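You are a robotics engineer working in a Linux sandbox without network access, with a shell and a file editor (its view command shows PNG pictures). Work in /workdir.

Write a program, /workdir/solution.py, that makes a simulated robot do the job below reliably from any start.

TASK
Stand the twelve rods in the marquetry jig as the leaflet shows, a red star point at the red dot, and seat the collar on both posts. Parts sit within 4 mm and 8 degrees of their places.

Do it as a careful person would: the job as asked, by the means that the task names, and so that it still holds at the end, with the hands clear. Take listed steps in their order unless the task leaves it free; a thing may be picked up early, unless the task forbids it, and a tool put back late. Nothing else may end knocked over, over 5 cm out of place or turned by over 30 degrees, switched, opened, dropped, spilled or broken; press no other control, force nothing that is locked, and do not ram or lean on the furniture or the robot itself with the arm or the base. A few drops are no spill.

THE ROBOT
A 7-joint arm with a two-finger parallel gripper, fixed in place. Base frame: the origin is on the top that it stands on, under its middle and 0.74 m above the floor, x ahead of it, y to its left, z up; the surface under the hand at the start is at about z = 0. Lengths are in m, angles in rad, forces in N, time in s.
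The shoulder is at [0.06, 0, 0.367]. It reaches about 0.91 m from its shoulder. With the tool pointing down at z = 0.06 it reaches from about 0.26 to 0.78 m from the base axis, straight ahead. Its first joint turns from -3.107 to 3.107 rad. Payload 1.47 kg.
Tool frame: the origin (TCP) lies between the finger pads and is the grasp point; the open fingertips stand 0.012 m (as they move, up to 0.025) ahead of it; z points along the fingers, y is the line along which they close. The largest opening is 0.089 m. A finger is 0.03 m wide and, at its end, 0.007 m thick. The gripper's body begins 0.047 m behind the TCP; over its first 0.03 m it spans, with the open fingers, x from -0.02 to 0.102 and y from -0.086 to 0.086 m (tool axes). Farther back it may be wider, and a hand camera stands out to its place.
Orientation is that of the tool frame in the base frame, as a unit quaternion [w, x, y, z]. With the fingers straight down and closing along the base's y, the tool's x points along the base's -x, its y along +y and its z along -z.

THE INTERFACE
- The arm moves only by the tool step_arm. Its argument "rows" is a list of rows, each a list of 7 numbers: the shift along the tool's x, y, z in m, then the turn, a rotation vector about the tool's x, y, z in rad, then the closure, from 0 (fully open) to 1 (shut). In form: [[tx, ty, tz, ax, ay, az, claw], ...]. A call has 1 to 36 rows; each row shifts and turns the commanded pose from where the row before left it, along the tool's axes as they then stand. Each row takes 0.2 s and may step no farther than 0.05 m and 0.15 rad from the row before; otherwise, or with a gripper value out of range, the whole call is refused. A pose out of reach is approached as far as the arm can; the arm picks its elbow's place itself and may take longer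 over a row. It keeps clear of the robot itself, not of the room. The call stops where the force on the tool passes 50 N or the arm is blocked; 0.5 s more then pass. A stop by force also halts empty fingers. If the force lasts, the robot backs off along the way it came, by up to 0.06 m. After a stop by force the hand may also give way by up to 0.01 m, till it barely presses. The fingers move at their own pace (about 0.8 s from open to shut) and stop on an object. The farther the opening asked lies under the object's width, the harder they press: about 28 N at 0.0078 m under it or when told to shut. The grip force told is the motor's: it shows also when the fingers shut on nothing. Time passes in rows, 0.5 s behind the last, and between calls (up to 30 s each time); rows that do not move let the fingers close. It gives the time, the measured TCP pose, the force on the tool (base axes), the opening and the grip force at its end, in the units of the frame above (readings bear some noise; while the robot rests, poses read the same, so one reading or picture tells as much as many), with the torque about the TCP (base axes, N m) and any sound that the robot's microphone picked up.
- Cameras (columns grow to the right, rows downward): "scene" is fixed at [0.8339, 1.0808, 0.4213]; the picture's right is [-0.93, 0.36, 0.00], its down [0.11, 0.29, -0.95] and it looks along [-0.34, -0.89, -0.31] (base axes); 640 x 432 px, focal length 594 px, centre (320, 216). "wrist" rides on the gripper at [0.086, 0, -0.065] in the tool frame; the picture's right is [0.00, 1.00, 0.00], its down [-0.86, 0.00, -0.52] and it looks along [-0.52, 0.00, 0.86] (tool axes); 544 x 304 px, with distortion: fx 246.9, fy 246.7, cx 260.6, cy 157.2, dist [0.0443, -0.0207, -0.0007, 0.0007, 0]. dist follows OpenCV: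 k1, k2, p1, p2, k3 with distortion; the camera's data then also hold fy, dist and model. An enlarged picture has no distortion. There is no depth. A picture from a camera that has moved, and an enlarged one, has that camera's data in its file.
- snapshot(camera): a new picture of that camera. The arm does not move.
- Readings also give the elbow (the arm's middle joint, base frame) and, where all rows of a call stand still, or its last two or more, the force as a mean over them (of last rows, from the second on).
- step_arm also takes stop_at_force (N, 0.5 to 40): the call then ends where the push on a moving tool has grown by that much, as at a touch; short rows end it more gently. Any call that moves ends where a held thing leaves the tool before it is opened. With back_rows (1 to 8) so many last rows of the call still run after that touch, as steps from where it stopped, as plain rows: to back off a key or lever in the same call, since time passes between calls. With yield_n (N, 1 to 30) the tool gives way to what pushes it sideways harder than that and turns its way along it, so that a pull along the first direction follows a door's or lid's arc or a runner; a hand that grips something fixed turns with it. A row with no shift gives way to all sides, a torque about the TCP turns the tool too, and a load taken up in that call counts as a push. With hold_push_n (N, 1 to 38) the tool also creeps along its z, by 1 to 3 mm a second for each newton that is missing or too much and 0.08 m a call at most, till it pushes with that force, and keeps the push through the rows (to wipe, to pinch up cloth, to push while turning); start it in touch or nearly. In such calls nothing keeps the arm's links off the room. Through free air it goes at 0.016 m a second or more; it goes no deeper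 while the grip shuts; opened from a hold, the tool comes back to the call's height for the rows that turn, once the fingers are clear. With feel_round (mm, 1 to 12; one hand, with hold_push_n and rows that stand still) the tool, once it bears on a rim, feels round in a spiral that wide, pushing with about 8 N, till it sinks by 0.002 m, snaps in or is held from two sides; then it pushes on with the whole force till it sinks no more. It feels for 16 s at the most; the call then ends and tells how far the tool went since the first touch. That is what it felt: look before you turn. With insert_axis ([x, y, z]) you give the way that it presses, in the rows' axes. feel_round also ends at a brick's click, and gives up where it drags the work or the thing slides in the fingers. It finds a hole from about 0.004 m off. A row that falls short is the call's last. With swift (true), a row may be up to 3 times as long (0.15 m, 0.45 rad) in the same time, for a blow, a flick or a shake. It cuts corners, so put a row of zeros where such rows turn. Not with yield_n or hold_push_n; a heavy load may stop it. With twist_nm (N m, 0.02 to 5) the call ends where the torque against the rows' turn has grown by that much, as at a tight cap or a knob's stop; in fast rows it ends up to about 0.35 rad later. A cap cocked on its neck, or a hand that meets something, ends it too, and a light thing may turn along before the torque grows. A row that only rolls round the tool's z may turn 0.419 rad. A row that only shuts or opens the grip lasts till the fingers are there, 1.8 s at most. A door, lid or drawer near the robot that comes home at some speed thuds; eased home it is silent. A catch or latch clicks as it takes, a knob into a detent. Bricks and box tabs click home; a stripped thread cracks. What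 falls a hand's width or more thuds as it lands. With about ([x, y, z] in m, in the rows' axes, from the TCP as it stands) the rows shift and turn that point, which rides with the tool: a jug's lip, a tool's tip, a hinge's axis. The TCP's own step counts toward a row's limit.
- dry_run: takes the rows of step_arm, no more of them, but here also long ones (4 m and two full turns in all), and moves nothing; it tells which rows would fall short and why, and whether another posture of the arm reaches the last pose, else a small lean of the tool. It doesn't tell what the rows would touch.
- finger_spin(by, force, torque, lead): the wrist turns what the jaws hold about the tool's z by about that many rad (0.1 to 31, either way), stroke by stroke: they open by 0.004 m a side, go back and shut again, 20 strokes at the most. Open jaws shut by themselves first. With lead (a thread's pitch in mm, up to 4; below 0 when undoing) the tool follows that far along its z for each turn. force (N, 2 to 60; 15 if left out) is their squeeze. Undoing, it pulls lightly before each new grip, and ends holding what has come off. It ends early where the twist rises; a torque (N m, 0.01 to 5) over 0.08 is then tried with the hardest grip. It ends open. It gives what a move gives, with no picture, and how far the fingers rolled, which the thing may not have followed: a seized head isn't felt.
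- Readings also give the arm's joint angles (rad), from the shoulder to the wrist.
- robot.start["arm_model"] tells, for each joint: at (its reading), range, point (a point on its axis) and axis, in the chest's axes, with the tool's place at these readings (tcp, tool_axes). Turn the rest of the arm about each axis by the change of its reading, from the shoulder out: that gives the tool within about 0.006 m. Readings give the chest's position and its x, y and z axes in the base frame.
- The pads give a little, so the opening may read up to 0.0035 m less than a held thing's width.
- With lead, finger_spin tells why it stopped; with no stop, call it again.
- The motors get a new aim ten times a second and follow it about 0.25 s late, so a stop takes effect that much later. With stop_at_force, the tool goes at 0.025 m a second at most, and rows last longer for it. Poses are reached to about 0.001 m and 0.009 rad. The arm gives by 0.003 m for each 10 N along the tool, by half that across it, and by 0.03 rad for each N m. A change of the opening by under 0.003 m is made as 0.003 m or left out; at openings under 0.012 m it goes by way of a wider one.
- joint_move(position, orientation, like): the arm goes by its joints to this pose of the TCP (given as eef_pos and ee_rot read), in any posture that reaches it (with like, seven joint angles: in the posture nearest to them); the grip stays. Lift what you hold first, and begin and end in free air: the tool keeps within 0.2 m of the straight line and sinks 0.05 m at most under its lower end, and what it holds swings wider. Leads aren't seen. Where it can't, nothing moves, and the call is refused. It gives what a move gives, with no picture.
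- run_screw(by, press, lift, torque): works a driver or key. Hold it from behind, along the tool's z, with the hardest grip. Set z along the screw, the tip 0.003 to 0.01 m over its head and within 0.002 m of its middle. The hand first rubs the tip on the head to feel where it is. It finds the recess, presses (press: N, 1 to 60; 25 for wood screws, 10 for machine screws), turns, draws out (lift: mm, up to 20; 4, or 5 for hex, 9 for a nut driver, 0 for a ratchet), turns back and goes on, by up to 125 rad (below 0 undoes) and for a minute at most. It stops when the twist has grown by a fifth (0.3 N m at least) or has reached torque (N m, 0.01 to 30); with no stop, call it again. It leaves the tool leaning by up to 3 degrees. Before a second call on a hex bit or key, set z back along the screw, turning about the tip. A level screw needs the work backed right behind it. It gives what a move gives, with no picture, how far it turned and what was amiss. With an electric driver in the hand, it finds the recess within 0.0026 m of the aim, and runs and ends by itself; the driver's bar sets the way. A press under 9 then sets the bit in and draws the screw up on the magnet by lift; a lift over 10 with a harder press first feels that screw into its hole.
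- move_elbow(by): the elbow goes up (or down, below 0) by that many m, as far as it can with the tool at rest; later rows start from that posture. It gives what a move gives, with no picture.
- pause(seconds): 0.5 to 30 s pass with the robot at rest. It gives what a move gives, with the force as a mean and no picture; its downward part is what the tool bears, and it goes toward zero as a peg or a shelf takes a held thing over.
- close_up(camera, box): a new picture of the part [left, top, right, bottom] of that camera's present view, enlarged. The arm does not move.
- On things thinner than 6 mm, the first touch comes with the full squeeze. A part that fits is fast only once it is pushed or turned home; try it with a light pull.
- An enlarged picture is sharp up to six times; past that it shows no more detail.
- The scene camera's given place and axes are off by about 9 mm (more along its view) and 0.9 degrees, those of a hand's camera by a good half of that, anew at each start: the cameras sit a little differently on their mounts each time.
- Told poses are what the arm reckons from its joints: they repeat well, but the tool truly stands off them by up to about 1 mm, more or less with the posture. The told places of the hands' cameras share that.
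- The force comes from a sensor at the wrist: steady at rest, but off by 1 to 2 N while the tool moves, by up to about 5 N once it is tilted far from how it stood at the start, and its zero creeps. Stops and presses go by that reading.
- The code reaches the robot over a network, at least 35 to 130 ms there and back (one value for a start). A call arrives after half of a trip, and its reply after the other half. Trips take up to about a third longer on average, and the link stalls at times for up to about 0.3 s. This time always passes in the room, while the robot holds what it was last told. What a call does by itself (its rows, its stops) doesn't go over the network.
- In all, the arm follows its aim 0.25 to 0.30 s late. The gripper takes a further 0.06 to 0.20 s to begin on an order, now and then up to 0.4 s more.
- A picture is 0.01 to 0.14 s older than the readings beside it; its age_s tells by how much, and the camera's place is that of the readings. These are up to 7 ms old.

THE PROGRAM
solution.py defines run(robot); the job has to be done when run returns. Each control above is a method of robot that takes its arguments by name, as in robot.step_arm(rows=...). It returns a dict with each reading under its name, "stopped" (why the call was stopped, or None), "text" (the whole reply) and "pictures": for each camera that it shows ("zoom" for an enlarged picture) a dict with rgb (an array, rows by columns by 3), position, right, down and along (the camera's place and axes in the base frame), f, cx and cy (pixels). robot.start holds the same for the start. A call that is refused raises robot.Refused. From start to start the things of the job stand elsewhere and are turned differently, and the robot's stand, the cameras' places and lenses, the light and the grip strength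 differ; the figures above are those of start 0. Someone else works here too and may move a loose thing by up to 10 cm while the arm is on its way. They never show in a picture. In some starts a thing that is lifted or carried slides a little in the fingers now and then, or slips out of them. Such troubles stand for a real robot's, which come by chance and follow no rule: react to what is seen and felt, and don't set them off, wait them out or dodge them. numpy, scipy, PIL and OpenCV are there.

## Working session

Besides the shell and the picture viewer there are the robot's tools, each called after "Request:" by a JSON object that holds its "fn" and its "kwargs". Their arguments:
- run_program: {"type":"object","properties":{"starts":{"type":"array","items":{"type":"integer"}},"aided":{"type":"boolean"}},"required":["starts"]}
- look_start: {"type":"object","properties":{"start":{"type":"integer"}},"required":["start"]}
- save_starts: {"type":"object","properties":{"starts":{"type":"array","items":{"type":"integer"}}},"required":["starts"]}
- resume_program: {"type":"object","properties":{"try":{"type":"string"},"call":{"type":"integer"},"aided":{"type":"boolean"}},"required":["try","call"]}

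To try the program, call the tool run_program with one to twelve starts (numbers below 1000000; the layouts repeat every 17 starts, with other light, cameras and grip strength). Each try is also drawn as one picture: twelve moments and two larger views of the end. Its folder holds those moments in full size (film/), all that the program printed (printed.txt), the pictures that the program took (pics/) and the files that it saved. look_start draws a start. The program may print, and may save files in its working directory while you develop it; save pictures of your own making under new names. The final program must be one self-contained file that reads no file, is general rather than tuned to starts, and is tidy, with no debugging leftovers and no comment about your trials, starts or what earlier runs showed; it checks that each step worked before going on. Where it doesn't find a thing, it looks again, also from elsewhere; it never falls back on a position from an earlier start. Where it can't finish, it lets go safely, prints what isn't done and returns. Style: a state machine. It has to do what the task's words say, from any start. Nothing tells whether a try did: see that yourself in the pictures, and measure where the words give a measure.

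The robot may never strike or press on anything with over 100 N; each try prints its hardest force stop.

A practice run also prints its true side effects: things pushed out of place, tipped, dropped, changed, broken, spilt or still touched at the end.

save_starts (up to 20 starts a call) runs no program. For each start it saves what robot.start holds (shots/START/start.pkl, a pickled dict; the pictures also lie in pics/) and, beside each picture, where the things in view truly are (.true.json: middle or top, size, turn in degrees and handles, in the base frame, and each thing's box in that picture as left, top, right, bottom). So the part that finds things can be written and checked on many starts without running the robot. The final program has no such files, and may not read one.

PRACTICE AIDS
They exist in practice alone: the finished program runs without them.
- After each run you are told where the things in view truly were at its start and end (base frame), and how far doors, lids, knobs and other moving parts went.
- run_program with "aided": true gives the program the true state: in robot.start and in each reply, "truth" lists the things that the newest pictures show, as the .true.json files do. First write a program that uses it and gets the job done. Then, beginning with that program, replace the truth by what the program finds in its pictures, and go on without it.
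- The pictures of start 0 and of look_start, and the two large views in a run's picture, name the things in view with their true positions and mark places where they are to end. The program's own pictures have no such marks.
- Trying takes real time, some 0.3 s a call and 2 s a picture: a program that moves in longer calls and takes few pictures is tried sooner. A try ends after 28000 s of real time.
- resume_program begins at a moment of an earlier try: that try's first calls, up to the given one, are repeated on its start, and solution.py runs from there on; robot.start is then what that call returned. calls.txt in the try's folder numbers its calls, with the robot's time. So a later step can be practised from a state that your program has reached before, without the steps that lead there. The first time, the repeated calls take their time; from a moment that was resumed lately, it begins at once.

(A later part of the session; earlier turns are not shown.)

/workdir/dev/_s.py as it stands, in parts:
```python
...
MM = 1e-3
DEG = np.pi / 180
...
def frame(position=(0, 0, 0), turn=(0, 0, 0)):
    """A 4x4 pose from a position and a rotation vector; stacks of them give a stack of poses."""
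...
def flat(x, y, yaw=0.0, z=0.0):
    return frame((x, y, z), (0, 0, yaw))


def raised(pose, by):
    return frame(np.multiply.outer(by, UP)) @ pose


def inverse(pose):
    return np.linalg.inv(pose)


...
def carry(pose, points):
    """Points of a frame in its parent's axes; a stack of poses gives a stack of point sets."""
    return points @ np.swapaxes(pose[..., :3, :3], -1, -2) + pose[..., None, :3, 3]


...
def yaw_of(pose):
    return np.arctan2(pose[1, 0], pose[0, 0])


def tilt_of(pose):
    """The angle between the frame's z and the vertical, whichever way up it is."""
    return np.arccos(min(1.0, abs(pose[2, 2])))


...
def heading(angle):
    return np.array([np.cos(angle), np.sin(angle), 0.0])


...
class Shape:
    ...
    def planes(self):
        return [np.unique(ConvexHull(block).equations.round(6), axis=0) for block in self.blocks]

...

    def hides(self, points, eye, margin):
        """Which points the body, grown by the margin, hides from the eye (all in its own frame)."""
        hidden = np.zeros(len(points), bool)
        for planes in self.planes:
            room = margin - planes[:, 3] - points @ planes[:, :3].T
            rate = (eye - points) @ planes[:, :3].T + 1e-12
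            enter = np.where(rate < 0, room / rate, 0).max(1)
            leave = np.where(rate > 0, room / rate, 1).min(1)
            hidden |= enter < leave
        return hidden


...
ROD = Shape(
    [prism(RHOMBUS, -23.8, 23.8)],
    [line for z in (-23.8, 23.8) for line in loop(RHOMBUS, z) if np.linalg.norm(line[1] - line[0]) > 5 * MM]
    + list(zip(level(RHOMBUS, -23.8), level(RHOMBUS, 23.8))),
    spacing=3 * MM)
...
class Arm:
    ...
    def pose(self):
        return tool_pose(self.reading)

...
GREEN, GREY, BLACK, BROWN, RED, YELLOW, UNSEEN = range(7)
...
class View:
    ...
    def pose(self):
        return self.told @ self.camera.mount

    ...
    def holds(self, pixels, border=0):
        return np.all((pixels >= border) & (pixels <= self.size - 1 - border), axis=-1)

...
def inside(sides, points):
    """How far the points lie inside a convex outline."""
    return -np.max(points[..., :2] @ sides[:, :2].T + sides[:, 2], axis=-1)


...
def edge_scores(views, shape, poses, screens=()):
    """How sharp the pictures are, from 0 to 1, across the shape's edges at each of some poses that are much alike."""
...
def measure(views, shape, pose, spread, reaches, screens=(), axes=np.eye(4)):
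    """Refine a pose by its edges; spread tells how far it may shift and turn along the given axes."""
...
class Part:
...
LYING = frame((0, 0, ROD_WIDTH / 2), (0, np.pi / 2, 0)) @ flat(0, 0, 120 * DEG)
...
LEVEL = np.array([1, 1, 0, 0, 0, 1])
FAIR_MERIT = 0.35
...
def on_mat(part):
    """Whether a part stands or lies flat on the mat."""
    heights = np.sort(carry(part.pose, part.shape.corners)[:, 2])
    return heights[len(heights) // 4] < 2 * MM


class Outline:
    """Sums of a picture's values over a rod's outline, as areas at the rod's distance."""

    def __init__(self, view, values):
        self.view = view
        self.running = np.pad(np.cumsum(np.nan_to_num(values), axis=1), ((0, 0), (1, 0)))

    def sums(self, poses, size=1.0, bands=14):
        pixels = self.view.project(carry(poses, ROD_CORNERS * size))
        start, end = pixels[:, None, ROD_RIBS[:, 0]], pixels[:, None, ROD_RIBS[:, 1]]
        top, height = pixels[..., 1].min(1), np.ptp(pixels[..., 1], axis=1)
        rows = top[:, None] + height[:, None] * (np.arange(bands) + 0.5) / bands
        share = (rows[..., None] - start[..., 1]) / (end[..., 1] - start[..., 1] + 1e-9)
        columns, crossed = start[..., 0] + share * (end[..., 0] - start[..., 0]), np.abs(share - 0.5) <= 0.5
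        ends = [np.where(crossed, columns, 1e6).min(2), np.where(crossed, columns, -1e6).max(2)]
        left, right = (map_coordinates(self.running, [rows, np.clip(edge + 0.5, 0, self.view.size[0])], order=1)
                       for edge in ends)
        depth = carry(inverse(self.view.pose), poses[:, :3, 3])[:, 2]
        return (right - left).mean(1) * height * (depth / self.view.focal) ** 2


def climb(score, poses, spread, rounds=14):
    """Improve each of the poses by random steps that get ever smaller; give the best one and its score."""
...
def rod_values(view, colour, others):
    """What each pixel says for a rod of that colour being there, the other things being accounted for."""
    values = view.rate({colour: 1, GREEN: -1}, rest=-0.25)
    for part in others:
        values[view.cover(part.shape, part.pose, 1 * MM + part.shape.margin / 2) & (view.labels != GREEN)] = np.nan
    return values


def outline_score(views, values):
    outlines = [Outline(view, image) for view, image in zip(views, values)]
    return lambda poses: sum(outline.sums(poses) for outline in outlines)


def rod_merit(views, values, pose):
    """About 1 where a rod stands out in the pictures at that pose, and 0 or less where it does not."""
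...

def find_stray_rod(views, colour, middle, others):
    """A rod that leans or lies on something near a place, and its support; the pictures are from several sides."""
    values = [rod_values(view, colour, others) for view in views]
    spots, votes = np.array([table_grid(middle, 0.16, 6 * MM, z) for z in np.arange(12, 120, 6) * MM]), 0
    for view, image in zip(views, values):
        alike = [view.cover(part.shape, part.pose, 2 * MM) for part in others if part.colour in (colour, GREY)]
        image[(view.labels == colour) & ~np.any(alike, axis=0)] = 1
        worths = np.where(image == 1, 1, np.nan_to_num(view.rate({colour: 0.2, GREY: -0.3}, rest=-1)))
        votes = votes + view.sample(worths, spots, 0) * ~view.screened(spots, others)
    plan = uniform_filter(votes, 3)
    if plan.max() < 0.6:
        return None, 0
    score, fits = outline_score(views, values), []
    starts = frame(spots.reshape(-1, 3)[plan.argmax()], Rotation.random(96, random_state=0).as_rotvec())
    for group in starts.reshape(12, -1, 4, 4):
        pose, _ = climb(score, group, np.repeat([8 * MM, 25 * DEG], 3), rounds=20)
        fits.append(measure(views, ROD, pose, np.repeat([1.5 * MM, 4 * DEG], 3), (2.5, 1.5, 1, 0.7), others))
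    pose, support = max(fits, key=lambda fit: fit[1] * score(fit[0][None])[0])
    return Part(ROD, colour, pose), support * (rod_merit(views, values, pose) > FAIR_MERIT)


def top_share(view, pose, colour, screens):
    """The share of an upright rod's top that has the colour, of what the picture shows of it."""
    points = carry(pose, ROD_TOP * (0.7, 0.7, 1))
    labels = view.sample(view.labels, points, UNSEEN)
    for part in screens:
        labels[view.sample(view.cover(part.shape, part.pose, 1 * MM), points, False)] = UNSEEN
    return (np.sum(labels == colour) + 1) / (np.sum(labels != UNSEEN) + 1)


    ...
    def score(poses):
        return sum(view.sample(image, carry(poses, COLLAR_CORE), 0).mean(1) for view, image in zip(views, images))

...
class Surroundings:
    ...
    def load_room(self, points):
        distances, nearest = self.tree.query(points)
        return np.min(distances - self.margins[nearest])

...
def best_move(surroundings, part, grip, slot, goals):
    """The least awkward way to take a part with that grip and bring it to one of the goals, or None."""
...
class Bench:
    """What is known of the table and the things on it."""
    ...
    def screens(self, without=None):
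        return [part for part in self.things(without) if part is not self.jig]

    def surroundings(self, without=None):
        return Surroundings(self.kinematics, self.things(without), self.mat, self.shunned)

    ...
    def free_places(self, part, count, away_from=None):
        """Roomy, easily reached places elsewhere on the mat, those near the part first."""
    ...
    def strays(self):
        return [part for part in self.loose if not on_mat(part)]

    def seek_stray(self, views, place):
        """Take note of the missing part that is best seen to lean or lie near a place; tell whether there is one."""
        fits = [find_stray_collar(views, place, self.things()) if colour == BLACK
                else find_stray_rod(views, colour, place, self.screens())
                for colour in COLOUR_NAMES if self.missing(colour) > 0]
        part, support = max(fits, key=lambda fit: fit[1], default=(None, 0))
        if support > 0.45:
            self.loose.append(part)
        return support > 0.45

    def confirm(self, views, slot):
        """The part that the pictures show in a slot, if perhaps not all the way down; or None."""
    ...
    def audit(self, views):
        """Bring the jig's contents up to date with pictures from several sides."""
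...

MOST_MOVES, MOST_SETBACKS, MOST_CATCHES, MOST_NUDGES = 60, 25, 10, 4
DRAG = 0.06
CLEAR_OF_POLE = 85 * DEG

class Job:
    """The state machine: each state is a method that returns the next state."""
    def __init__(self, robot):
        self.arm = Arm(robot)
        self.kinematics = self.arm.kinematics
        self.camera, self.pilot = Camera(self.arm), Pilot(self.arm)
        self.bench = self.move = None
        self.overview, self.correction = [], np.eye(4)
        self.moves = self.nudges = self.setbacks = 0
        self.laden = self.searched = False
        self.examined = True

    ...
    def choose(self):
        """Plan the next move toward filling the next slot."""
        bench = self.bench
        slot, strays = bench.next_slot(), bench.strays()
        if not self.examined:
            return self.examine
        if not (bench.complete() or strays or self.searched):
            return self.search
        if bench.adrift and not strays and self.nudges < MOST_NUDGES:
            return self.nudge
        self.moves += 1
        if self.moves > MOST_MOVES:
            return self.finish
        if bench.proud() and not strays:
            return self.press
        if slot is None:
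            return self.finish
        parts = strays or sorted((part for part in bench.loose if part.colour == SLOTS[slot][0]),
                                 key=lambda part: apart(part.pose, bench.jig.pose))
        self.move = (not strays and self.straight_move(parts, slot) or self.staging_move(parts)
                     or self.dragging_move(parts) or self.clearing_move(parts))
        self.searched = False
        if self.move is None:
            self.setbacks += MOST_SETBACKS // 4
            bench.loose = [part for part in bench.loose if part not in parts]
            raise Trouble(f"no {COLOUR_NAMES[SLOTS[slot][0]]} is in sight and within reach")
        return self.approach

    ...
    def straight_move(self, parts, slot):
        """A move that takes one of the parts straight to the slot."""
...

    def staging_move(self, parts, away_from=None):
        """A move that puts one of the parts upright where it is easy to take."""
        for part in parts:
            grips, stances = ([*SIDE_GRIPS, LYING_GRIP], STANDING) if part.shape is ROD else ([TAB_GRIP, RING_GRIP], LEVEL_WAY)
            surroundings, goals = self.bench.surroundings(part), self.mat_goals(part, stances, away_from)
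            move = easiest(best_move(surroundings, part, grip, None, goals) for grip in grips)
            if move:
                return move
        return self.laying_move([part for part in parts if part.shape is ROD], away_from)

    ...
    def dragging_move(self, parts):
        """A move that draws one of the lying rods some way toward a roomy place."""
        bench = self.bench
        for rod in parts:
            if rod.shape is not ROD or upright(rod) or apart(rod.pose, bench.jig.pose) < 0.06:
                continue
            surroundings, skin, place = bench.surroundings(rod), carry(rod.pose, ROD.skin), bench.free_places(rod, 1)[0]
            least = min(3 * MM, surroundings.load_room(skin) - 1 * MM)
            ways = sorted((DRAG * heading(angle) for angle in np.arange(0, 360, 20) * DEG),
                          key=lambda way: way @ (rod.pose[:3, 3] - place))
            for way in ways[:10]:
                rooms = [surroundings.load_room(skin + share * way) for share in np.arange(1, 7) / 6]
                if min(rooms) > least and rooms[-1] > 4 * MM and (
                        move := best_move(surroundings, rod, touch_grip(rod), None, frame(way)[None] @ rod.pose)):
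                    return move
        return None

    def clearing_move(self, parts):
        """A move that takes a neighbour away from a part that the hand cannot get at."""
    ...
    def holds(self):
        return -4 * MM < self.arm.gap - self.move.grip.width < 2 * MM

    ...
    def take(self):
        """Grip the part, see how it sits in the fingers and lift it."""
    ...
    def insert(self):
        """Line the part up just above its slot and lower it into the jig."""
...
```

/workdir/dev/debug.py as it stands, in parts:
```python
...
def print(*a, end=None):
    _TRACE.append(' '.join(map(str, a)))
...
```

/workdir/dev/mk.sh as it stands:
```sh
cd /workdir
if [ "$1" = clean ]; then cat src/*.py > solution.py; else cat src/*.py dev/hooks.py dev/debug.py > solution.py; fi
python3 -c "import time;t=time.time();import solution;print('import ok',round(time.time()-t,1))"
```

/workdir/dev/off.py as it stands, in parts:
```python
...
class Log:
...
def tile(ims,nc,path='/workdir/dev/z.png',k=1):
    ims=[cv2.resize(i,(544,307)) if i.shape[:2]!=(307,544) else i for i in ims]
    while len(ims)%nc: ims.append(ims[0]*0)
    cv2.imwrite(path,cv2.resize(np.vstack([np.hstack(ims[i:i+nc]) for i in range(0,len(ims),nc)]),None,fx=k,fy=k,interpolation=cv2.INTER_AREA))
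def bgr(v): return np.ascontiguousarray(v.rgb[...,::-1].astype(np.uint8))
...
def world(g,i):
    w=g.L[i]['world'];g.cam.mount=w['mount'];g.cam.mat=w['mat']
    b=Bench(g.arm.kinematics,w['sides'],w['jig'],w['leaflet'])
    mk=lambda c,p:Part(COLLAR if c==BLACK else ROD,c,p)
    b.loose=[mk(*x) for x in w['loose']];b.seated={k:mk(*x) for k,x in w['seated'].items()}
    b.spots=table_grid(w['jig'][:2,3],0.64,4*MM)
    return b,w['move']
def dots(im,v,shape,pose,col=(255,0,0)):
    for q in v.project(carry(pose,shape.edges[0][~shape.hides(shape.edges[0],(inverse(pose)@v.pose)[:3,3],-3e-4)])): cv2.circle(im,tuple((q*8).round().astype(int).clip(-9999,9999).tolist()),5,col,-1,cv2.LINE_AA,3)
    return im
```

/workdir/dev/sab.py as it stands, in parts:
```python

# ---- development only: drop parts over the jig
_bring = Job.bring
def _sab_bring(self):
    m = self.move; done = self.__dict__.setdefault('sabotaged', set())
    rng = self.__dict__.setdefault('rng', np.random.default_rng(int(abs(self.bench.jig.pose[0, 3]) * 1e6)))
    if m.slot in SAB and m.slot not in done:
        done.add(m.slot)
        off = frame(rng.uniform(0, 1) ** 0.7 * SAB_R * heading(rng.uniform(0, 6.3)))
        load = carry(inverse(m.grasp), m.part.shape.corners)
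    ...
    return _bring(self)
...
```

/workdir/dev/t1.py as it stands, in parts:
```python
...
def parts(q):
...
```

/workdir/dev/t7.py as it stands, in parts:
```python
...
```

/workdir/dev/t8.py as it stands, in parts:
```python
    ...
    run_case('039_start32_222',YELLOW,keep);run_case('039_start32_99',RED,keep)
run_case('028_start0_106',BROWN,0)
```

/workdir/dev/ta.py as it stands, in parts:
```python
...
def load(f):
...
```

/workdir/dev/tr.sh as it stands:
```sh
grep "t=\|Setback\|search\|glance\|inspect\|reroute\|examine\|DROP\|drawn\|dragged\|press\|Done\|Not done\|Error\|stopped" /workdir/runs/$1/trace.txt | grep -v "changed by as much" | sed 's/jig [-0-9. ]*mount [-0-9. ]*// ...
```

```bash
cd /workdir/dev; cat > t9.py <<'E'
from ta import *
import _s
ims=[]
om=_s.measure
for f in ('028_start0_52','028_start0_79','038_start14_68'):
    g,b,V=load(f'cases/{f}.pkl')
    Bench.note=lambda s,w,slot,part,pose,sup,share:(sup<0.3 or share<0.7) and print('  ',slot,'sup %.2f share %.2f'%(sup,share),(pose-part.pose)[:3,3]*1e3)
    ofs=_s.find_stray_rod
    def spy(*a):
        r=ofs(*a);print('  stray',a[1],r[0] and (r[0].pose[:3,3],round(tilt_of(r[0].pose)/DEG)),r[1]);last.append(r[0]);return r
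    last=[];_s.find_stray_rod=spy
    print(f,b.ever_filled,sorted(b.seated));b.audit(V);_s.find_stray_rod=ofs
    for v in V:
        im=bgr(v)
        for p in last:
            if p: dots(im,v,ROD,p.pose,(255,255,0))
        ims.append(im)
tile(ims,3)
E
python3 t9.py
```

```text
028_start0_52 {0, 1, 2} [0, 1, 2]
   3 sup 0.26 share 0.04 [ 0.353 -0.24   5.08 ]
   4 sup 0.29 share 0.02 [-0.14   0.632 -0.313]
   5 sup 0.30 share 0.37 [-0.574 -0.485  0.518]
  stray 3 (array([0.492, 0.154, 0.029]), 89) 0.6061643835616438
028_start0_79 {0, 1, 2} [0, 2]
   3 sup 0.36 share 0.04 [-0.282  0.193  5.734]
   4 sup 0.29 share 0.03 [1.271 0.195 0.866]
   5 sup 0.35 share 0.41 [-0.435 -0.68   0.046]
  stray 3 (array([0.489, 0.155, 0.028]), 89) 0.4391891891891892
038_start14_68 {0, 1, 2, 3, 4, 5, 6, 7, 8, 9, 10, 11} [0, 1, 2, 3, 4, 5, 6, 7, 8, 9, 10, 11]
   3 sup 0.47 share 0.57 [ 0.727 -0.33  -0.219]
   4 sup 0.50 share 0.42 [ 0.73  -0.015  0.945]
   5 sup 0.46 share 0.02 [0.712 0.628 0.091]
   6 sup 0.56 share 0.21 [0.672 0.326 3.505]
   9 sup 0.50 share 0.30 [-0.126  0.299  1.207]
   10 sup 0.75 share 0.35 [0.432 0.522 0.469]
   3 sup 0.43 share 0.57 [ 0.537 -0.234 -0.18 ]
   4 sup 0.41 share 0.43 [ 0.477 -0.005  0.876]
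   5 sup 0.38 share 0.02 [ 0.417 -0.106 -0.269]
   6 sup 0.42 share 0.23 [ 0.159 -0.338  0.489]
   9 sup 0.45 share 0.30 [0.018 0.211 1.219]
   10 sup 0.48 share 0.35 [0.4   0.498 0.437]
   12 sup 0.29 share 1.00 [ 0.599 -0.081  7.94 ]
  stray 3 (array([ 0.511,  0.152, -0.005]), 90) 0.3641025641025641
  stray 4 (array([ 0.528,  0.122, -0.027]), 14) 0.6851851851851852
  stray 5 (array([0.499, 0.134, 0.056]), 80) 0.4759825327510917
   5 sup 0.50 share 0.33 [0.854 0.517 0.633]
  stray 3 (array([0.48 , 0.134, 0.021]), 84) 0.5454545454545454
```

View /workdir/dev/z.png

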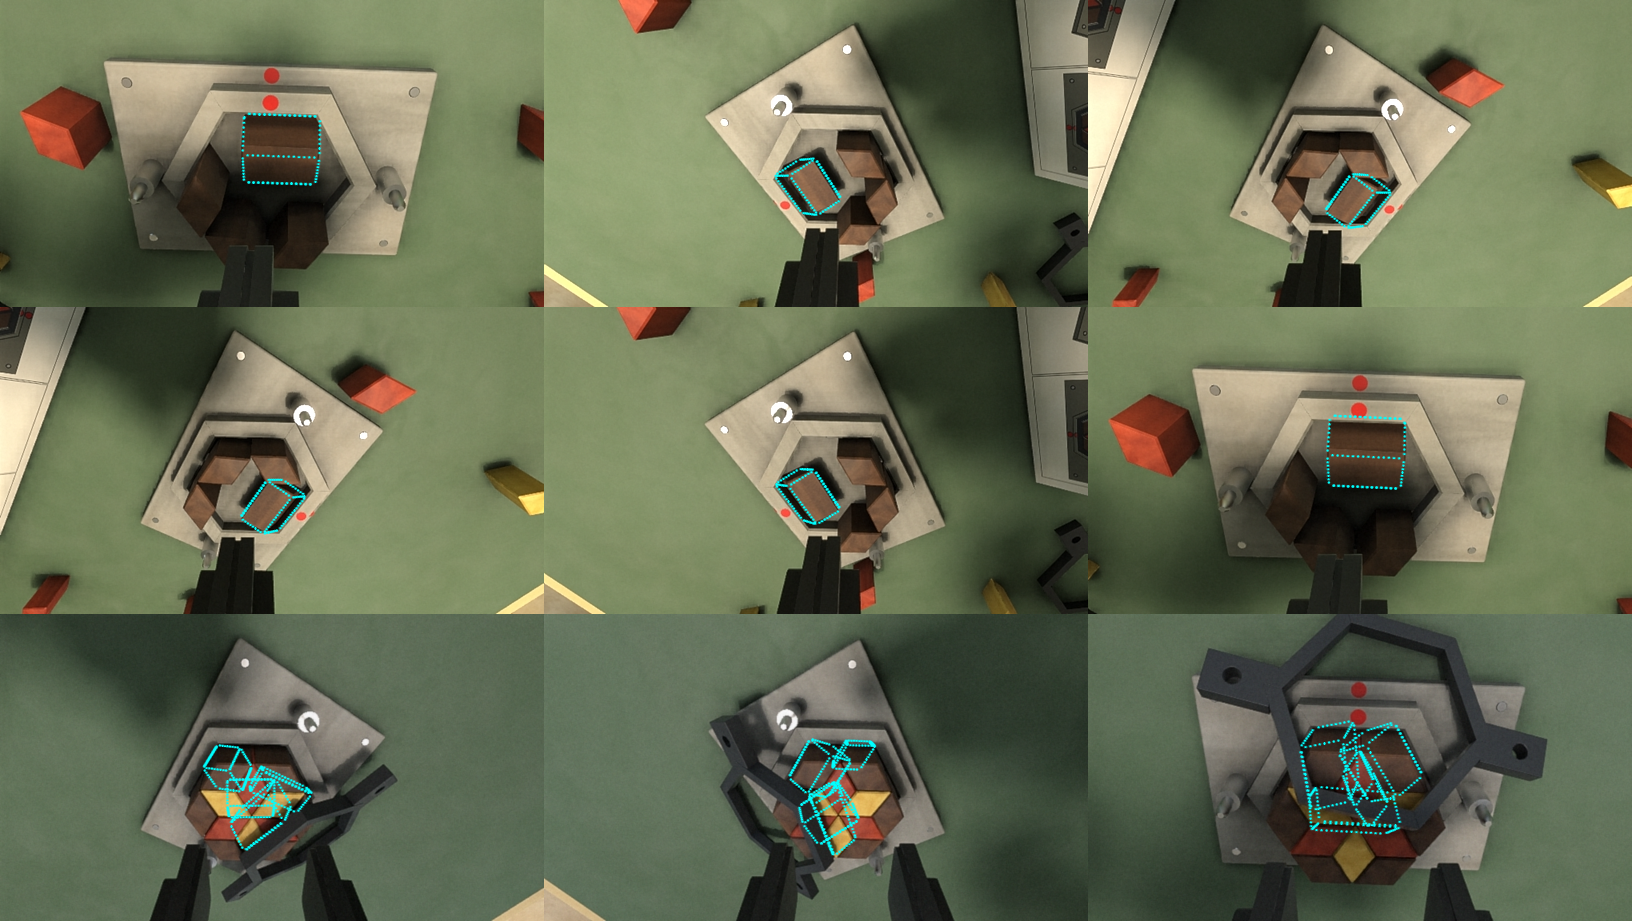

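```bash
cd /workdir && python3 - <<'E'
import sys;sys.path.insert(0,'dev');from ed import *
sub(R,'def find_stray_rod(views, colour, middle, others):','def find_stray_rod(views, colour, middle, others, jig):')
cut(R,'''    score, fits = outline_score(views, values), []
    starts = frame(spots''','def top_share','''    score, seed, fits = outline_score(views, values), spots.reshape(-1, 3)[plan.argmax()], []
    tumbled = frame(seed, Rotation.random(96, random_state=0).as_rotvec()).reshape(12, -1, 4, 4)
    resting = [np.array([flat(*seed[:2], yaw * DEG, height) @ LYING for yaw in range(half, half + 180, 30)])
               for height in (JIG_FLOOR, ROD_TOPS) for half in (0, 180)]
    for group, freedom in [*product(tumbled, [1]), *product(resting, [LEVEL])]:
        pose, _ = climb(score, group, freedom * np.repeat([8 * MM, 25 * DEG], 3), rounds=20)
        pose, support = measure(views, ROD, pose, np.repeat([1.5 * MM, 4 * DEG], 3), (2.5, 1.5, 1, 0.7), others)
        fits.append((pose, support * has_space(carry(pose, 0.8 * ROD.skin), [jig, *others])))
    pose, support = max(fits, key=lambda fit: fit[1] * score(fit[0][None])[0])
    return Part(ROD, colour, pose), support * (rod_merit(views, values, pose) > FAIR_MERIT)


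''')
sub(R,'''class Outline:''','''def has_space(points, parts):
    """Whether the points lie above the table and outside the parts."""
    return points[:, 2].min() > 0 and not any(part.shape.holds(carry(inverse(part.pose), points)).any() for part in parts)


class Outline:''')
sub(SH,'''    def hides(self, points, eye, margin):''','''    def holds(self, points):
        return np.any([np.all(points @ planes[:, :3].T < -planes[:, 3], axis=1) for planes in self.planes], axis=0)

    def hides(self, points, eye, margin):''')
sub(B,'find_stray_rod(views, colour, place, self.screens())','find_stray_rod(views, colour, place, self.screens(), self.jig)')
E
sh dev/mk.sh; cd dev; time python3 ta.py '039*' & (cd /workdir/dev; sleep 3; python3 ta.py '02*' '030*' '032*' '038*'); wait
```

```text
import ok 0.9
028_start0_52.pkl 3 1 5s ['phantom stray brown [0.492 0.154 0.029] 89'] 1
030_start8_23.pkl 0 0 0s ['missed brown  [0.441, -0.076, 0.018] 105'] 1
030_start8_42.pkl 1 0 0s ['missed brown  [0.441, -0.076, 0.018] 105'] 1
030_start8_68.pkl 3 0 0s ['missed brown  [0.441, -0.076, 0.018] 105'] 1
038_start14_68.pkl 11 1 13s ['missed brown  [0.466, 0.143, 0.037] 0'] 1
25 of 25
30 of 35
real	1m19.385s
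user	1m21.367s
sys	0m0.478s
```

```bash
cd /workdir/dev; cat > t9.py <<'E'
from ta import *
import _s
om=_s.measure
for f in ('028_start0_52','028_start0_79','028_start0_106'):
    g,b,V=load(f'cases/{f}.pkl')
    b.loose=[p for p in b.loose if on_mat(p)];b.seated={s:p for s in b.ever_filled if (p:=b.confirm(V,s))}
    vals=[rod_values(v,BROWN,b.screens()) for v in V];sc=outline_score(V,vals)
    def spy(v,s,p,*a,**k):
        r=om(v,s,p,*a,**k);print('   ',r[0][:3,3],'%.0f sup %.2f sc %.0f edge %.3f low %.1f'%(tilt_of(r[0])/DEG,r[1],sc(r[0][None])[0]*1e6,edge_scores(V,ROD,r[0][None],b.screens())[0],carry(r[0],ROD.corners)[:,2].min()*1e3));return r
    _s.measure=spy;print(f)
    p,s=find_stray_rod(V,BROWN,b.jig.pose[:2,3],b.screens(),b.jig);_s.measure=om
E
python3 t9.py
```

```text
028_start0_52
    [0.492 0.154 0.029] 89 sup 0.59 sc 5670 edge 0.616 low 15.7
    [0.49  0.156 0.026] 90 sup 0.46 sc 5397 edge 0.589 low 12.2
    [0.492 0.154 0.029] 90 sup 0.59 sc 5671 edge 0.616 low 15.7
    [0.492 0.154 0.029] 89 sup 0.60 sc 5670 edge 0.616 low 15.7
    [0.492 0.154 0.029] 90 sup 0.59 sc 5670 edge 0.617 low 15.7
    [0.492 0.154 0.029] 90 sup 0.59 sc 5671 edge 0.616 low 15.7
    [0.492 0.154 0.029] 90 sup 0.56 sc 5668 edge 0.618 low 15.8
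    [0.492 0.154 0.029] 90 sup 0.60 sc 5672 edge 0.616 low 15.7
    [0.492 0.154 0.029] 89 sup 0.61 sc 5670 edge 0.616 low 15.6
    [0.492 0.154 0.029] 90 sup 0.60 sc 5672 edge 0.616 low 15.7
    [0.492 0.154 0.029] 90 sup 0.59 sc 5672 edge 0.616 low 15.7
    [0.492 0.154 0.029] 90 sup 0.56 sc 5665 edge 0.620 low 15.8
    [0.491 0.154 0.025] 89 sup 0.39 sc 4728 edge 0.491 low 11.9
    [0.493 0.153 0.024] 90 sup 0.60 sc 5136 edge 0.711 low 11.9
    [0.501 0.139 0.076] 90 sup 0.41 sc 1408 edge 0.353 low 62.8
    [0.505 0.143 0.075] 88 sup 0.40 sc 1517 edge 0.361 low 62.2
028_start0_79
    [0.489 0.155 0.028] 90 sup 0.43 sc 5652 edge 0.596 low 14.3
    [0.489 0.155 0.028] 90 sup 0.42 sc 5650 edge 0.596 low 14.4
    [0.489 0.155 0.028] 89 sup 0.43 sc 5604 edge 0.614 low 14.4
    [0.489 0.155 0.028] 90 sup 0.42 sc 5607 edge 0.612 low 14.4
    [0.489 0.155 0.028] 90 sup 0.40 sc 5620 edge 0.601 low 14.4
    [0.489 0.155 0.028] 90 sup 0.42 sc 5613 edge 0.612 low 14.5
    [0.489 0.155 0.028] 89 sup 0.43 sc 5628 edge 0.584 low 14.1
    [0.489 0.155 0.028] 89 sup 0.44 sc 5620 edge 0.586 low 14.1
    [0.489 0.155 0.028] 90 sup 0.42 sc 5635 edge 0.603 low 14.5
    [0.489 0.155 0.028] 89 sup 0.42 sc 5597 edge 0.595 low 14.2
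    [0.489 0.155 0.028] 89 sup 0.39 sc 5594 edge 0.616 low 14.4
    [0.489 0.155 0.028] 90 sup 0.43 sc 5652 edge 0.596 low 14.4
    [0.49  0.154 0.024] 90 sup 0.65 sc 5063 edge 0.670 low 12.1
    [0.49  0.154 0.024] 90 sup 0.66 sc 5062 edge 0.671 low 12.1
    [0.496 0.137 0.075] 88 sup 0.33 sc 1678 edge 0.407 low 61.6
    [0.499 0.14  0.074] 87 sup 0.40 sc 1740 edge 0.404 low 61.0
028_start0_106
    [0.49  0.155 0.027] 89 sup 0.43 sc 5583 edge 0.598 low 14.1
    [0.49  0.155 0.027] 89 sup 0.45 sc 5585 edge 0.595 low 14.0
    [0.489 0.155 0.028] 90 sup 0.43 sc 5598 edge 0.596 low 14.3
    [0.489 0.155 0.028] 89 sup 0.40 sc 5543 edge 0.614 low 14.0
    [0.489 0.155 0.027] 89 sup 0.44 sc 5603 edge 0.584 low 13.9
    [0.489 0.155 0.028] 90 sup 0.41 sc 5604 edge 0.594 low 14.3
    [0.489 0.155 0.028] 90 sup 0.43 sc 5597 edge 0.596 low 14.2
    [0.49  0.155 0.027] 89 sup 0.45 sc 5574 edge 0.595 low 13.9
    [0.49  0.155 0.027] 89 sup 0.44 sc 5580 edge 0.597 low 14.0
    [0.489 0.155 0.028] 90 sup 0.43 sc 5605 edge 0.594 low 14.2
    [0.489 0.155 0.028] 90 sup 0.44 sc 5599 edge 0.596 low 14.2
    [0.49  0.155 0.027] 89 sup 0.44 sc 5581 edge 0.598 low 14.1
    [0.49  0.154 0.024] 90 sup 0.64 sc 4994 edge 0.668 low 11.9
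    [0.49  0.154 0.024] 90 sup 0.64 sc 4994 edge 0.669 low 11.9
    [0.504 0.144 0.075] 87 sup 0.43 sc 1637 edge 0.427 low 61.7
    [0.504 0.144 0.075] 87 sup 0.43 sc 1635 edge 0.427 low 61.7
```

```bash
cd /workdir && python3 - <<'E'
import sys;sys.path.insert(0,'dev');from ed import *
sub(R,'''[jig, *others])))
    pose, support = max(fits, key=lambda fit: fit[1] * score(fit[0][None])[0])
''','''[jig, *others])))
    pose, support = max(fits, key=lambda fit: fit[1] * (score(fit[0][None]) * edge_scores(views, ROD, fit[0][None], others) ** 2)[0])
''')
E
sh dev/mk.sh; cd dev; python3 ta.py '039*' & (cd /workdir/dev; sleep 3; python3 ta.py '028*' '029*'); wait; python3 t7.py; sh tr.sh 039_start21 130 | tail -75
```

```text
import ok 0.7
9 of 9
25 of 25
38 rod in jig [-0.075  0.037  0.024] place [[0.17  0.169 0.   ]] room 0.0006207129179394151
0 -45 [0.671 0.217 0.733 0.367 0.589 0.383] -0.005 None
20 -25 [0.638 0.714 0.433 0.608 0.67  0.595] -0.010 None
40 -5 [0.926 0.197 0.172 0.258 0.382 0.324] -0.014 None
60 15 [0.712 0.789 0.265 0.844 0.194 0.237] -0.016 None
80 35 [0.263 0.475 0.868 0.661 0.445 0.685] -0.017 None
100 55 [0.822 0.757 0.441 0.891 0.38  0.921] -0.015 None
120 75 [0.759 0.805 0.86  0.879 0.659 0.776] -0.012 None
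140 95 [0.809 0.842 0.741 0.707 0.687 1.071] -0.007 None
160 115 [0.779 0.687 0.783 0.935 0.765 0.564] -0.001 None
180 135 [0.6   0.88  0.813 1.007 0.665 0.55 ] 0.005 None
200 155 [0.803 0.707 0.846 1.128 1.344 0.676] 0.010 None
220 175 [0.72  0.8   0.936 1.13  1.567 3.164] 0.014 None
240 195 [0.741 0.838 0.959 1.141 1.508 2.814] 0.016 None
260 215 [0.36  0.355 0.559 0.957 1.423 1.657] 0.017 None
280 235 [0.283 0.267 0.174 0.482 0.459 0.588] 0.015 None
300 255 [0.296 0.428 0.052 0.342 0.352 0.473] 0.012 None
320 275 [0.488 0.157 0.408 0.273 0.434 0.597] 0.007 None
340 295 [0.548 0.434 0.343 0.763 0.58  0.307] 0.001 None
drag None
54 rod in jig [-0.075  0.037  0.024] place [[0.198 0.056 0.   ]] room 0.0006733030004277947
drag None
64 rod in jig [-0.075  0.037  0.024] place [[0.028 0.141 0.   ]] room 0.0007095029856590145
drag None
75 none
[32] t=38 slot 0 brown rod at 0.626 0.182 0.025 tilt 0 -> 0.475 0.120 0.037 w 24/40 lean 0/0 effort 0.0
[66] t=83 slot 1 brown rod at 0.316 -0.101 0.025 tilt 0 -> 0.446 0.090 0.037 w 24/40 lean 0/0 effort 0.2
[99] t=122 slot 2 brown rod at 0.500 0.424 0.025 tilt 0 -> 0.405 0.101 0.037 w 24/40 lean 0/0 effort 0.4
!DROP slot 2 -19.7 45.7
Setback: the part slipped out.
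[119] glance: missing [1, 0, 0, 0] seated 2 log 34
[125] examine: missing [0, 0, 0, 0] seated 2 log 37 STRAY 0.356 0.104 0.024 tilt 89 | true-own -0.6 0.1 0.1 yaw -0.5 tilt 90
[125] t=160 slot None brown rod at 0.272 0.107 0.025 tilt 0 -> 0.435 0.391 0.025 w 24/40 lean 15/15 effort 0.2
[140] t=193 slot None brown rod at 0.356 0.104 0.024 tilt 89 -> 0.535 0.311 0.025 w 24/31 lean 52/45 effort 5.5
Setback: the fingers met something.
[153] glance: missing [0, 0, 0, 0] seated 2 log 43 STRAY 0.355 0.104 0.023 tilt 89 | true-own -0.4 0.5 0.7 yaw 0.5 tilt 90
[159] examine: missing [0, 0, 0, 0] seated 2 log 46 STRAY 0.356 0.104 0.024 tilt 89 | true-own -0.7 0.2 0.3 yaw -0.2 tilt 90
[159] t=229 slot None brown rod at 0.356 0.104 0.024 tilt 89 -> 0.535 0.311 0.025 w 24/31 lean 52/45 effort 7.6
Setback: the fingers met something.
[171] glance: missing [0, 0, 0, 0] seated 2 log 50 STRAY 0.355 0.104 0.023 tilt 89 | true-own -0.4 0.3 0.5 yaw 0.8 tilt 90
[177] examine: missing [0, 0, 0, 0] seated 2 log 53 STRAY 0.356 0.104 0.024 tilt 90 | true-own -0.7 0.2 0.4 yaw -0.2 tilt 90
[177] t=261 slot None brown rod at 0.446 0.090 0.037 tilt 0 -> 0.535 0.331 0.025 w 24/40 lean 0/0 effort 0.1
[198] examine: missing [0, 0, 0, 0] seated 1 log 58 STRAY 0.356 0.104 0.024 tilt 90 | true-own -0.6 0.4 0.4 yaw -0.1 tilt 90
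[198] t=309 slot None brown rod at 0.475 0.120 0.037 tilt 0 -> 0.355 -0.369 0.025 w 24/40 lean 0/0 effort -0.0
[226] examine: missing [0, 0, 0, 0] seated 0 log 63 STRAY 0.356 0.104 0.024 tilt 90 | true-own -0.6 0.4 0.4 yaw -0.1 tilt 90
[226] t=367 slot None red rod at 0.479 0.034 0.025 tilt 0 -> 0.235 -0.349 0.025 w 24/40 lean 15/15 effort 0.1
[244] t=408 slot None yellow rod at 0.240 -0.054 0.025 tilt 0 -> 0.415 -0.309 0.025 w 24/40 lean 15/15 effort 0.1
[259] t=438 slot None red rod at 0.325 0.328 0.025 tilt 0 -> 0.355 0.391 0.025 w 24/40 lean 0/0 effort 0.0
Setback: no brown rod is in sight and within reach.
[282] glance: missing [1, 0, 0, 0] seated 0 log 71
[288] examine: missing [0, 0, 0, 0] seated 0 log 74 STRAY 0.356 0.104 0.024 tilt 90 | true-own -0.7 0.3 0.3 yaw -0.1 tilt 90
Setback: no brown rod is in sight and within reach.
[293] glance: missing [1, 0, 0, 0] seated 0 log 76
[299] examine: missing [0, 0, 0, 0] seated 0 log 79 STRAY 0.356 0.104 0.024 tilt 90 | true-own -0.6 0.3 0.3 yaw -0.0 tilt 90
Setback: no brown rod is in sight and within reach.
[304] glance: missing [1, 0, 0, 0] seated 0 log 81
[310] examine: missing [0, 0, 0, 0] seated 0 log 84 STRAY 0.356 0.104 0.024 tilt 90 | true-own -0.6 0.4 0.4 yaw -0.2 tilt 90
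[310] t=529 slot None brown rod at 0.356 0.104 0.024 tilt 90 -> 0.395 0.311 0.025 w 24/31 lean 52/45 effort 9.7
[331] examine: missing [0, 0, 0, 0] seated 0 log 89
[331] t=571 slot 0 brown rod at 0.395 0.311 0.025 tilt 0 -> 0.475 0.120 0.037 w 24/40 lean 0/0 effort 0.0
[364] t=609 slot 1 brown rod at 0.535 0.331 0.025 tilt 0 -> 0.446 0.090 0.037 w 24/40 lean 0/0 effort 0.2
[397] t=648 slot 2 brown rod at 0.434 0.391 0.025 tilt 0 -> 0.405 0.101 0.037 w 24/40 lean 0/0 effort 0.4
[431] t=694 slot 3 brown rod at 0.355 -0.369 0.025 tilt 0 -> 0.464 0.161 0.037 w 24/40 lean 0/0 effort 0.3
[469] t=741 slot None brown rod at 0.175 -0.081 0.025 tilt 0 -> 0.315 0.271 0.025 w 46/62 lean 30/30 effort 1.2
[486] t=772 slot 4 brown rod at 0.315 0.271 0.025 tilt 0 -> 0.424 0.171 0.037 w 24/40 lean 0/0 effort 0.1
[518] t=810 slot None brown rod at 0.672 0.393 0.025 tilt 0 -> 0.495 0.351 0.025 w 24/40 lean 15/15 effort 0.1
[534] t=841 slot 5 brown rod at 0.495 0.351 0.025 tilt 0 -> 0.394 0.142 0.037 w 24/40 lean 0/0 effort 1.9
!DROP slot 5 3.0 25.7
Setback: the part slipped out.
Not done: brown rod (step 6), red rod (step 7), red rod (step 8), red rod (step 9), yellow rod (step 10), yellow rod (step 11), ye
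```

```bash
cd /workdir && grep -h "slot None" runs/03*/trace.txt runs/02[4-9]*/trace.txt | grep -v "tilt 0 " | awk '{print $NF, $11,$12, $9, $18,$20}' | sort -n | tr '\n' ';'
```

```text
-0.5 tilt 90 -0.029 50/64 0/0;-0.5 tilt 90 -0.102 50/64 10/10;-0.5 tilt 90 0.371 50/64 0/0;-0.3 tilt 90 -0.180 50/64 0/0;-0.3 tilt 90 -0.237 50/64 0/0;-0.3 tilt 90 -0.312 50/64 0/0;-0.3 tilt 90 -0.355 50/64 0/0;-0.3 tilt 90 -0.366 50/64 0/0;-0.3 tilt 90 -0.366 50/64 0/0;-0.3 tilt 90 -0.366 50/64 0/0;-0.3 tilt 90 -0.366 50/64 0/0;-0.3 tilt 90 -0.366 50/64 0/0;-0.3 tilt 90 -0.366 50/64 0/0;-0.3 tilt 90 -0.366 50/64 0/0;-0.3 tilt 90 -0.366 50/64 0/0;-0.3 tilt 90 -0.366 50/64 0/0;-0.3 tilt 90 -0.366 50/64 0/0;-0.3 tilt 90 -0.366 50/64 0/0;-0.3 tilt 90 -0.366 50/64 0/0;-0.3 tilt 90 -0.366 50/64 0/0;-0.3 tilt 90 -0.366 50/64 0/0;-0.3 tilt 90 -0.366 50/64 0/0;-0.3 tilt 90 -0.366 50/64 0/0;-0.3 tilt 90 -0.366 50/64 0/0;-0.3 tilt 90 -0.366 50/64 0/0;-0.3 tilt 90 -0.366 50/64 0/0;-0.3 tilt 90 -0.366 50/64 0/0;-0.3 tilt 90 -0.366 50/64 0/0;-0.3 tilt 90 -0.366 50/64 0/0;-0.3 tilt 90 -0.366 50/64 0/0;-0.3 tilt 90 -0.366 50/64 0/0;-0.3 tilt 90 -0.366 50/64 0/0;-0.3 tilt 90 -0.366 50/64 0/0;-0.3 tilt 90 -0.366 50/64 0/0;-0.3 tilt 90 -0.366 50/64 0/0;-0.3 tilt 90 -0.366 50/64 0/0;-0.3 tilt 90 -0.366 50/64 0/0;-0.3 tilt 90 -0.366 50/64 0/0;-0.3 tilt 90 -0.366 50/64 0/0;-0.3 tilt 90 -0.366 50/64 0/0;-0.3 tilt 90 -0.366 50/64 0/0;-0.3 tilt 90 -0.366 50/64 0/0;-0.3 tilt 90 -0.366 50/64 0/0;-0.3 tilt 90 -0.366 50/64 0/0;-0.3 tilt 90 -0.366 50/64 0/0;-0.3 tilt 90 -0.366 50/64 0/0;-0.1 tilt 90 -0.076 50/64 10/10;-0.0 tilt 90 -0.400 0/0 0/0;-0.0 tilt 90 0.103 0/0 0/0;-0.0 tilt 90 0.133 0/0 0/0;-0.0 tilt 90 0.142 0/0 0/0;0.0 3 -> 0.059 lean effort;0.0 tilt 1 0.153 24/40 1/0;0.1 14 -> 0.015 lean effort;0.2 25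 -> 0.052 lean effort;0.4 13 -> 0.015 lean effort;0.4 38 -> 0.041 lean effort;0.4 tilt 89 0.154 0/0 0/0;0.5 39 -> 0.038 lean effort;0.5 tilt 89 0.155 0/0 0/0;0.6 tilt 90 0.201 50/64 10/10;0.7 tilt 90 -0.371 50/64 0/0;0.9 tilt 90 -0.178 50/64 15/15;1.0 29 -> 0.032 lean effort;1.3 tilt 90 0.177 24/40 30/30;1.3 tilt 90 0.183 24/40 30/30;1.3 tilt 90 0.187 24/40 30/30;1.7 tilt 90 -0.402 50/56 20/20;1.7 tilt 90 0.136 0/0 20/20;1.8 tilt 62 -0.323 46/62 38/30;1.9 tilt 21 0.130 46/62 15/15;2.7 tilt 90 -0.070 24/31 36/70;2.7 tilt 90 -0.073 24/31 36/70;2.7 tilt 90 -0.074 24/31 36/70;2.7 tilt 90 -0.083 24/31 36/70;2.7 tilt 90 -0.085 24/31 36/70;2.7 tilt 90 -0.085 24/31 36/70;2.7 tilt 90 -0.085 24/31 36/70;2.7 tilt 90 -0.086 24/31 36/70;2.7 tilt 90 -0.105 24/31 36/70;2.7 tilt 90 -0.219 24/31 36/70;2.7 tilt 90 -0.256 24/31 36/70;2.7 tilt 90 -0.325 24/31 36/70;2.7 tilt 90 -0.395 24/31 36/70;2.7 tilt 90 0.068 24/31 36/70;2.7 tilt 90 0.209 24/31 36/70;2.7 tilt 90 0.251 24/31 36/70;2.7 tilt 90 0.311 24/31 36/70;2.7 tilt 90 0.318 24/31 36/70;2.7 tilt 90 0.331 24/31 36/70;2.7 tilt 90 0.345 24/31 36/70;2.7 tilt 90 0.347 24/31 36/70;2.7 tilt 90 0.384 24/31 36/70;2.8 tilt 28 0.134 46/62 28/0;2.8 tilt 75 -0.077 24/40 50/30;2.8 tilt 90 -0.075 24/31 36/70;2.9 tilt 90 -0.370 24/31 36/70;3.0 tilt 1 -0.161 24/40 16/15;3.1 tilt 58 -0.214 24/40 37/30;3.1 tilt 90 -0.054 24/31 36/70;3.1 tilt 90 -0.105 24/31 36/70;3.1 tilt 90 -0.105 24/31 36/70;3.2 tilt 90 0.243 24/31 36/70;3.2 tilt 90 0.251 24/31 36/70;3.3 tilt 90 -0.359 24/31 36/70;3.5 tilt 90 0.095 24/31 36/70;4.2 tilt 19 0.131 46/62 15/15;4.4 tilt 89 0.136 24/31 35/70;4.5 tilt 90 -0.249 24/31 36/70;4.6 tilt 90 -0.268 24/31 36/70;5.5 tilt 89 0.104 24/31 52/45;5.5 tilt 90 0.178 24/31 36/70;6.6 tilt 90 -0.389 24/31 33/75;7.6 tilt 89 0.104 24/31 52/45;9.7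 tilt 90 0.104 24/31 52/45;
```

```bash
cd /workdir && python3 - <<'E'
import sys;sys.path.insert(0,'dev');from ed import *
sub(J,'''MOST_MOVES, MOST_SETBACKS, MOST_CATCHES, MOST_NUDGES = 60, 25, 10, 4
DRAG = 0.06
''','''# Moves and setbacks are counted from the last time that the jig got fuller than it ever was.
MOST_MOVES, MOST_SETBACKS, MOST_CATCHES, MOST_NUDGES = 45, 25, 10, 4
AWKWARD = 6
DRAG = 0.06
''')
sub(J,'self.moves = self.nudges = self.setbacks = 0','self.fullest = self.moves = self.nudges = self.setbacks = 0')
sub(J,'''        if not self.examined:
            return self.examine
''','''        if not self.examined:
            return self.examine
        if len(bench.seated) > self.fullest:
            self.fullest, self.moves, self.setbacks = len(bench.seated), 0, 0
''')
sub(J,'''        self.move = (not strays and self.straight_move(parts, slot) or self.staging_move(parts)
                     or self.dragging_move(parts) or self.clearing_move(parts))
''','''        self.move = not strays and self.straight_move(parts, slot) or self.freeing_move(parts)
''')
sub(J,'''    def staging_move(self, parts, away_from=None):''','''    def freeing_move(self, parts):
        """A move that makes one of the parts easier to take."""
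        move = self.staging_move(parts)
        if move and move.effort < AWKWARD:
            return move
        return self.dragging_move(parts) or move or self.clearing_move(parts)

    def staging_move(self, parts, away_from=None):''')
cut(J,'''            surroundings, skin, place = bench''','''                        move := best_move(surroundings, rod, touch''','''            surroundings, skin = bench.surroundings(rod), carry(raised(rod.pose, 4 * MM), ROD.skin)
            least = min(1.5 * MM, surroundings.load_room(skin) + 1 * MM)
            place = bench.free_places(rod, 1)[0] if on_mat(rod) else 2 * rod.pose[:3, 3] - bench.jig.pose[:3, 3]
            ways = sorted((DRAG * heading(angle) for angle in np.arange(0, 360, 20) * DEG),
                          key=lambda way: way @ (rod.pose[:3, 3] - place))
            for way in ways[:10]:
                rooms = [surroundings.load_room(skin + share * way) for share in np.arange(1, 7) / 6]
                if min(rooms) > least and rooms[-1] > 4 * MM and (
''')
E
sh dev/mk.sh; cd dev; cat > t7.py <<'E'
from off import *
g=Log('039_start21')
for i in (38,54,64):
    b,m=world(g,i);b.spots[inside(b.mat,b.spots)<0.015]=np.nan
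    if not b.strays(): print(i,'none');continue
    rod=b.strays()[0];j=Job.__new__(Job);j.bench=b;j.kinematics=b.kinematics
    S=b.surroundings(rod);skin=carry(raised(rod.pose,4*MM),ROD.skin)
    print(i,'rod in jig',(inverse(b.jig.pose)@rod.pose)[:3,[3,2]].T,'room',S.load_room(skin))
    if i==38:
      for a in range(0,360,20):
        way=DRAG*heading(a*DEG)
        rooms=np.array([S.load_room(skin+s*way) for s in np.arange(1,7)/6])*1e3
        print(a,round(a-yaw_of(b.jig.pose)/DEG),rooms)
    mv=j.dragging_move([rod]);print('drag',mv and (mv.effort,(inverse(b.jig.pose)@mv.goal)[:3,3]))
E
python3 t7.py
```

```text
import ok 0.7
38 rod in jig [[-0.075  0.037  0.024]
 [ 0.502  0.864  0.02 ]] room 0.00036100827348860444
0 -45 [0.554 0.133 0.369 0.235 0.62  0.474]
20 -25 [0.935 0.753 0.335 0.786 2.212 4.589]
40 -5 [0.77  0.54  0.518 0.422 0.342 0.373]
60 15 [0.722 0.653 0.418 0.547 0.27  0.238]
80 35 [0.504 0.542 0.502 0.719 0.619 0.756]
100 55 [0.224 1.159 0.501 0.687 0.783 1.098]
120 75 [2.254 4.645 4.588 4.676 4.601 4.641]
140 95 [4.761 4.584 4.567 4.659 4.678 4.83 ]
160 115 [4.655 4.678 4.603 4.787 0.232 0.466]
180 135 [4.598 4.735 4.713 1.869 0.797 0.439]
200 155 [4.567 4.656 4.752 5.085 1.107 0.762]
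220 175 [1.487 2.012 4.8   5.124 5.505 6.808]
240 195 [0.678 0.934 4.553 5.084 5.453 6.29 ]
260 215 [0.825 0.353 0.849 1.517 4.153 5.532]
280 235 [0.55  0.732 0.51  0.295 0.641 0.37 ]
300 255 [0.46  0.274 0.467 0.457 0.526 0.338]
320 275 [0.463 0.161 0.364 0.241 0.38  0.395]
340 295 [0.259 0.382 0.436 0.713 0.494 0.563]
drag (np.float64(-8.881784197001252e-16), array([-0.135,  0.042,  0.024]))
54 rod in jig [[-0.075  0.037  0.024]
 [-0.5   -0.866 -0.003]] room 0.0005013259726550017
drag (np.float64(0.8111011648519821), array([-0.129,  0.062,  0.024]))
64 rod in jig [[-0.075  0.037  0.024]
 [-0.497 -0.868  0.004]] room 0.0006210906597150716
drag (np.float64(0.8111011648519826), array([-0.13 ,  0.062,  0.024]))
```

```bash
cd /workdir && (echo "SAB, SAB_R = (2,5,7,9,11), 0.07"; cat dev/sab.py) >> solution.py && python3 -c "import solution"
```

```text
(no output)
```

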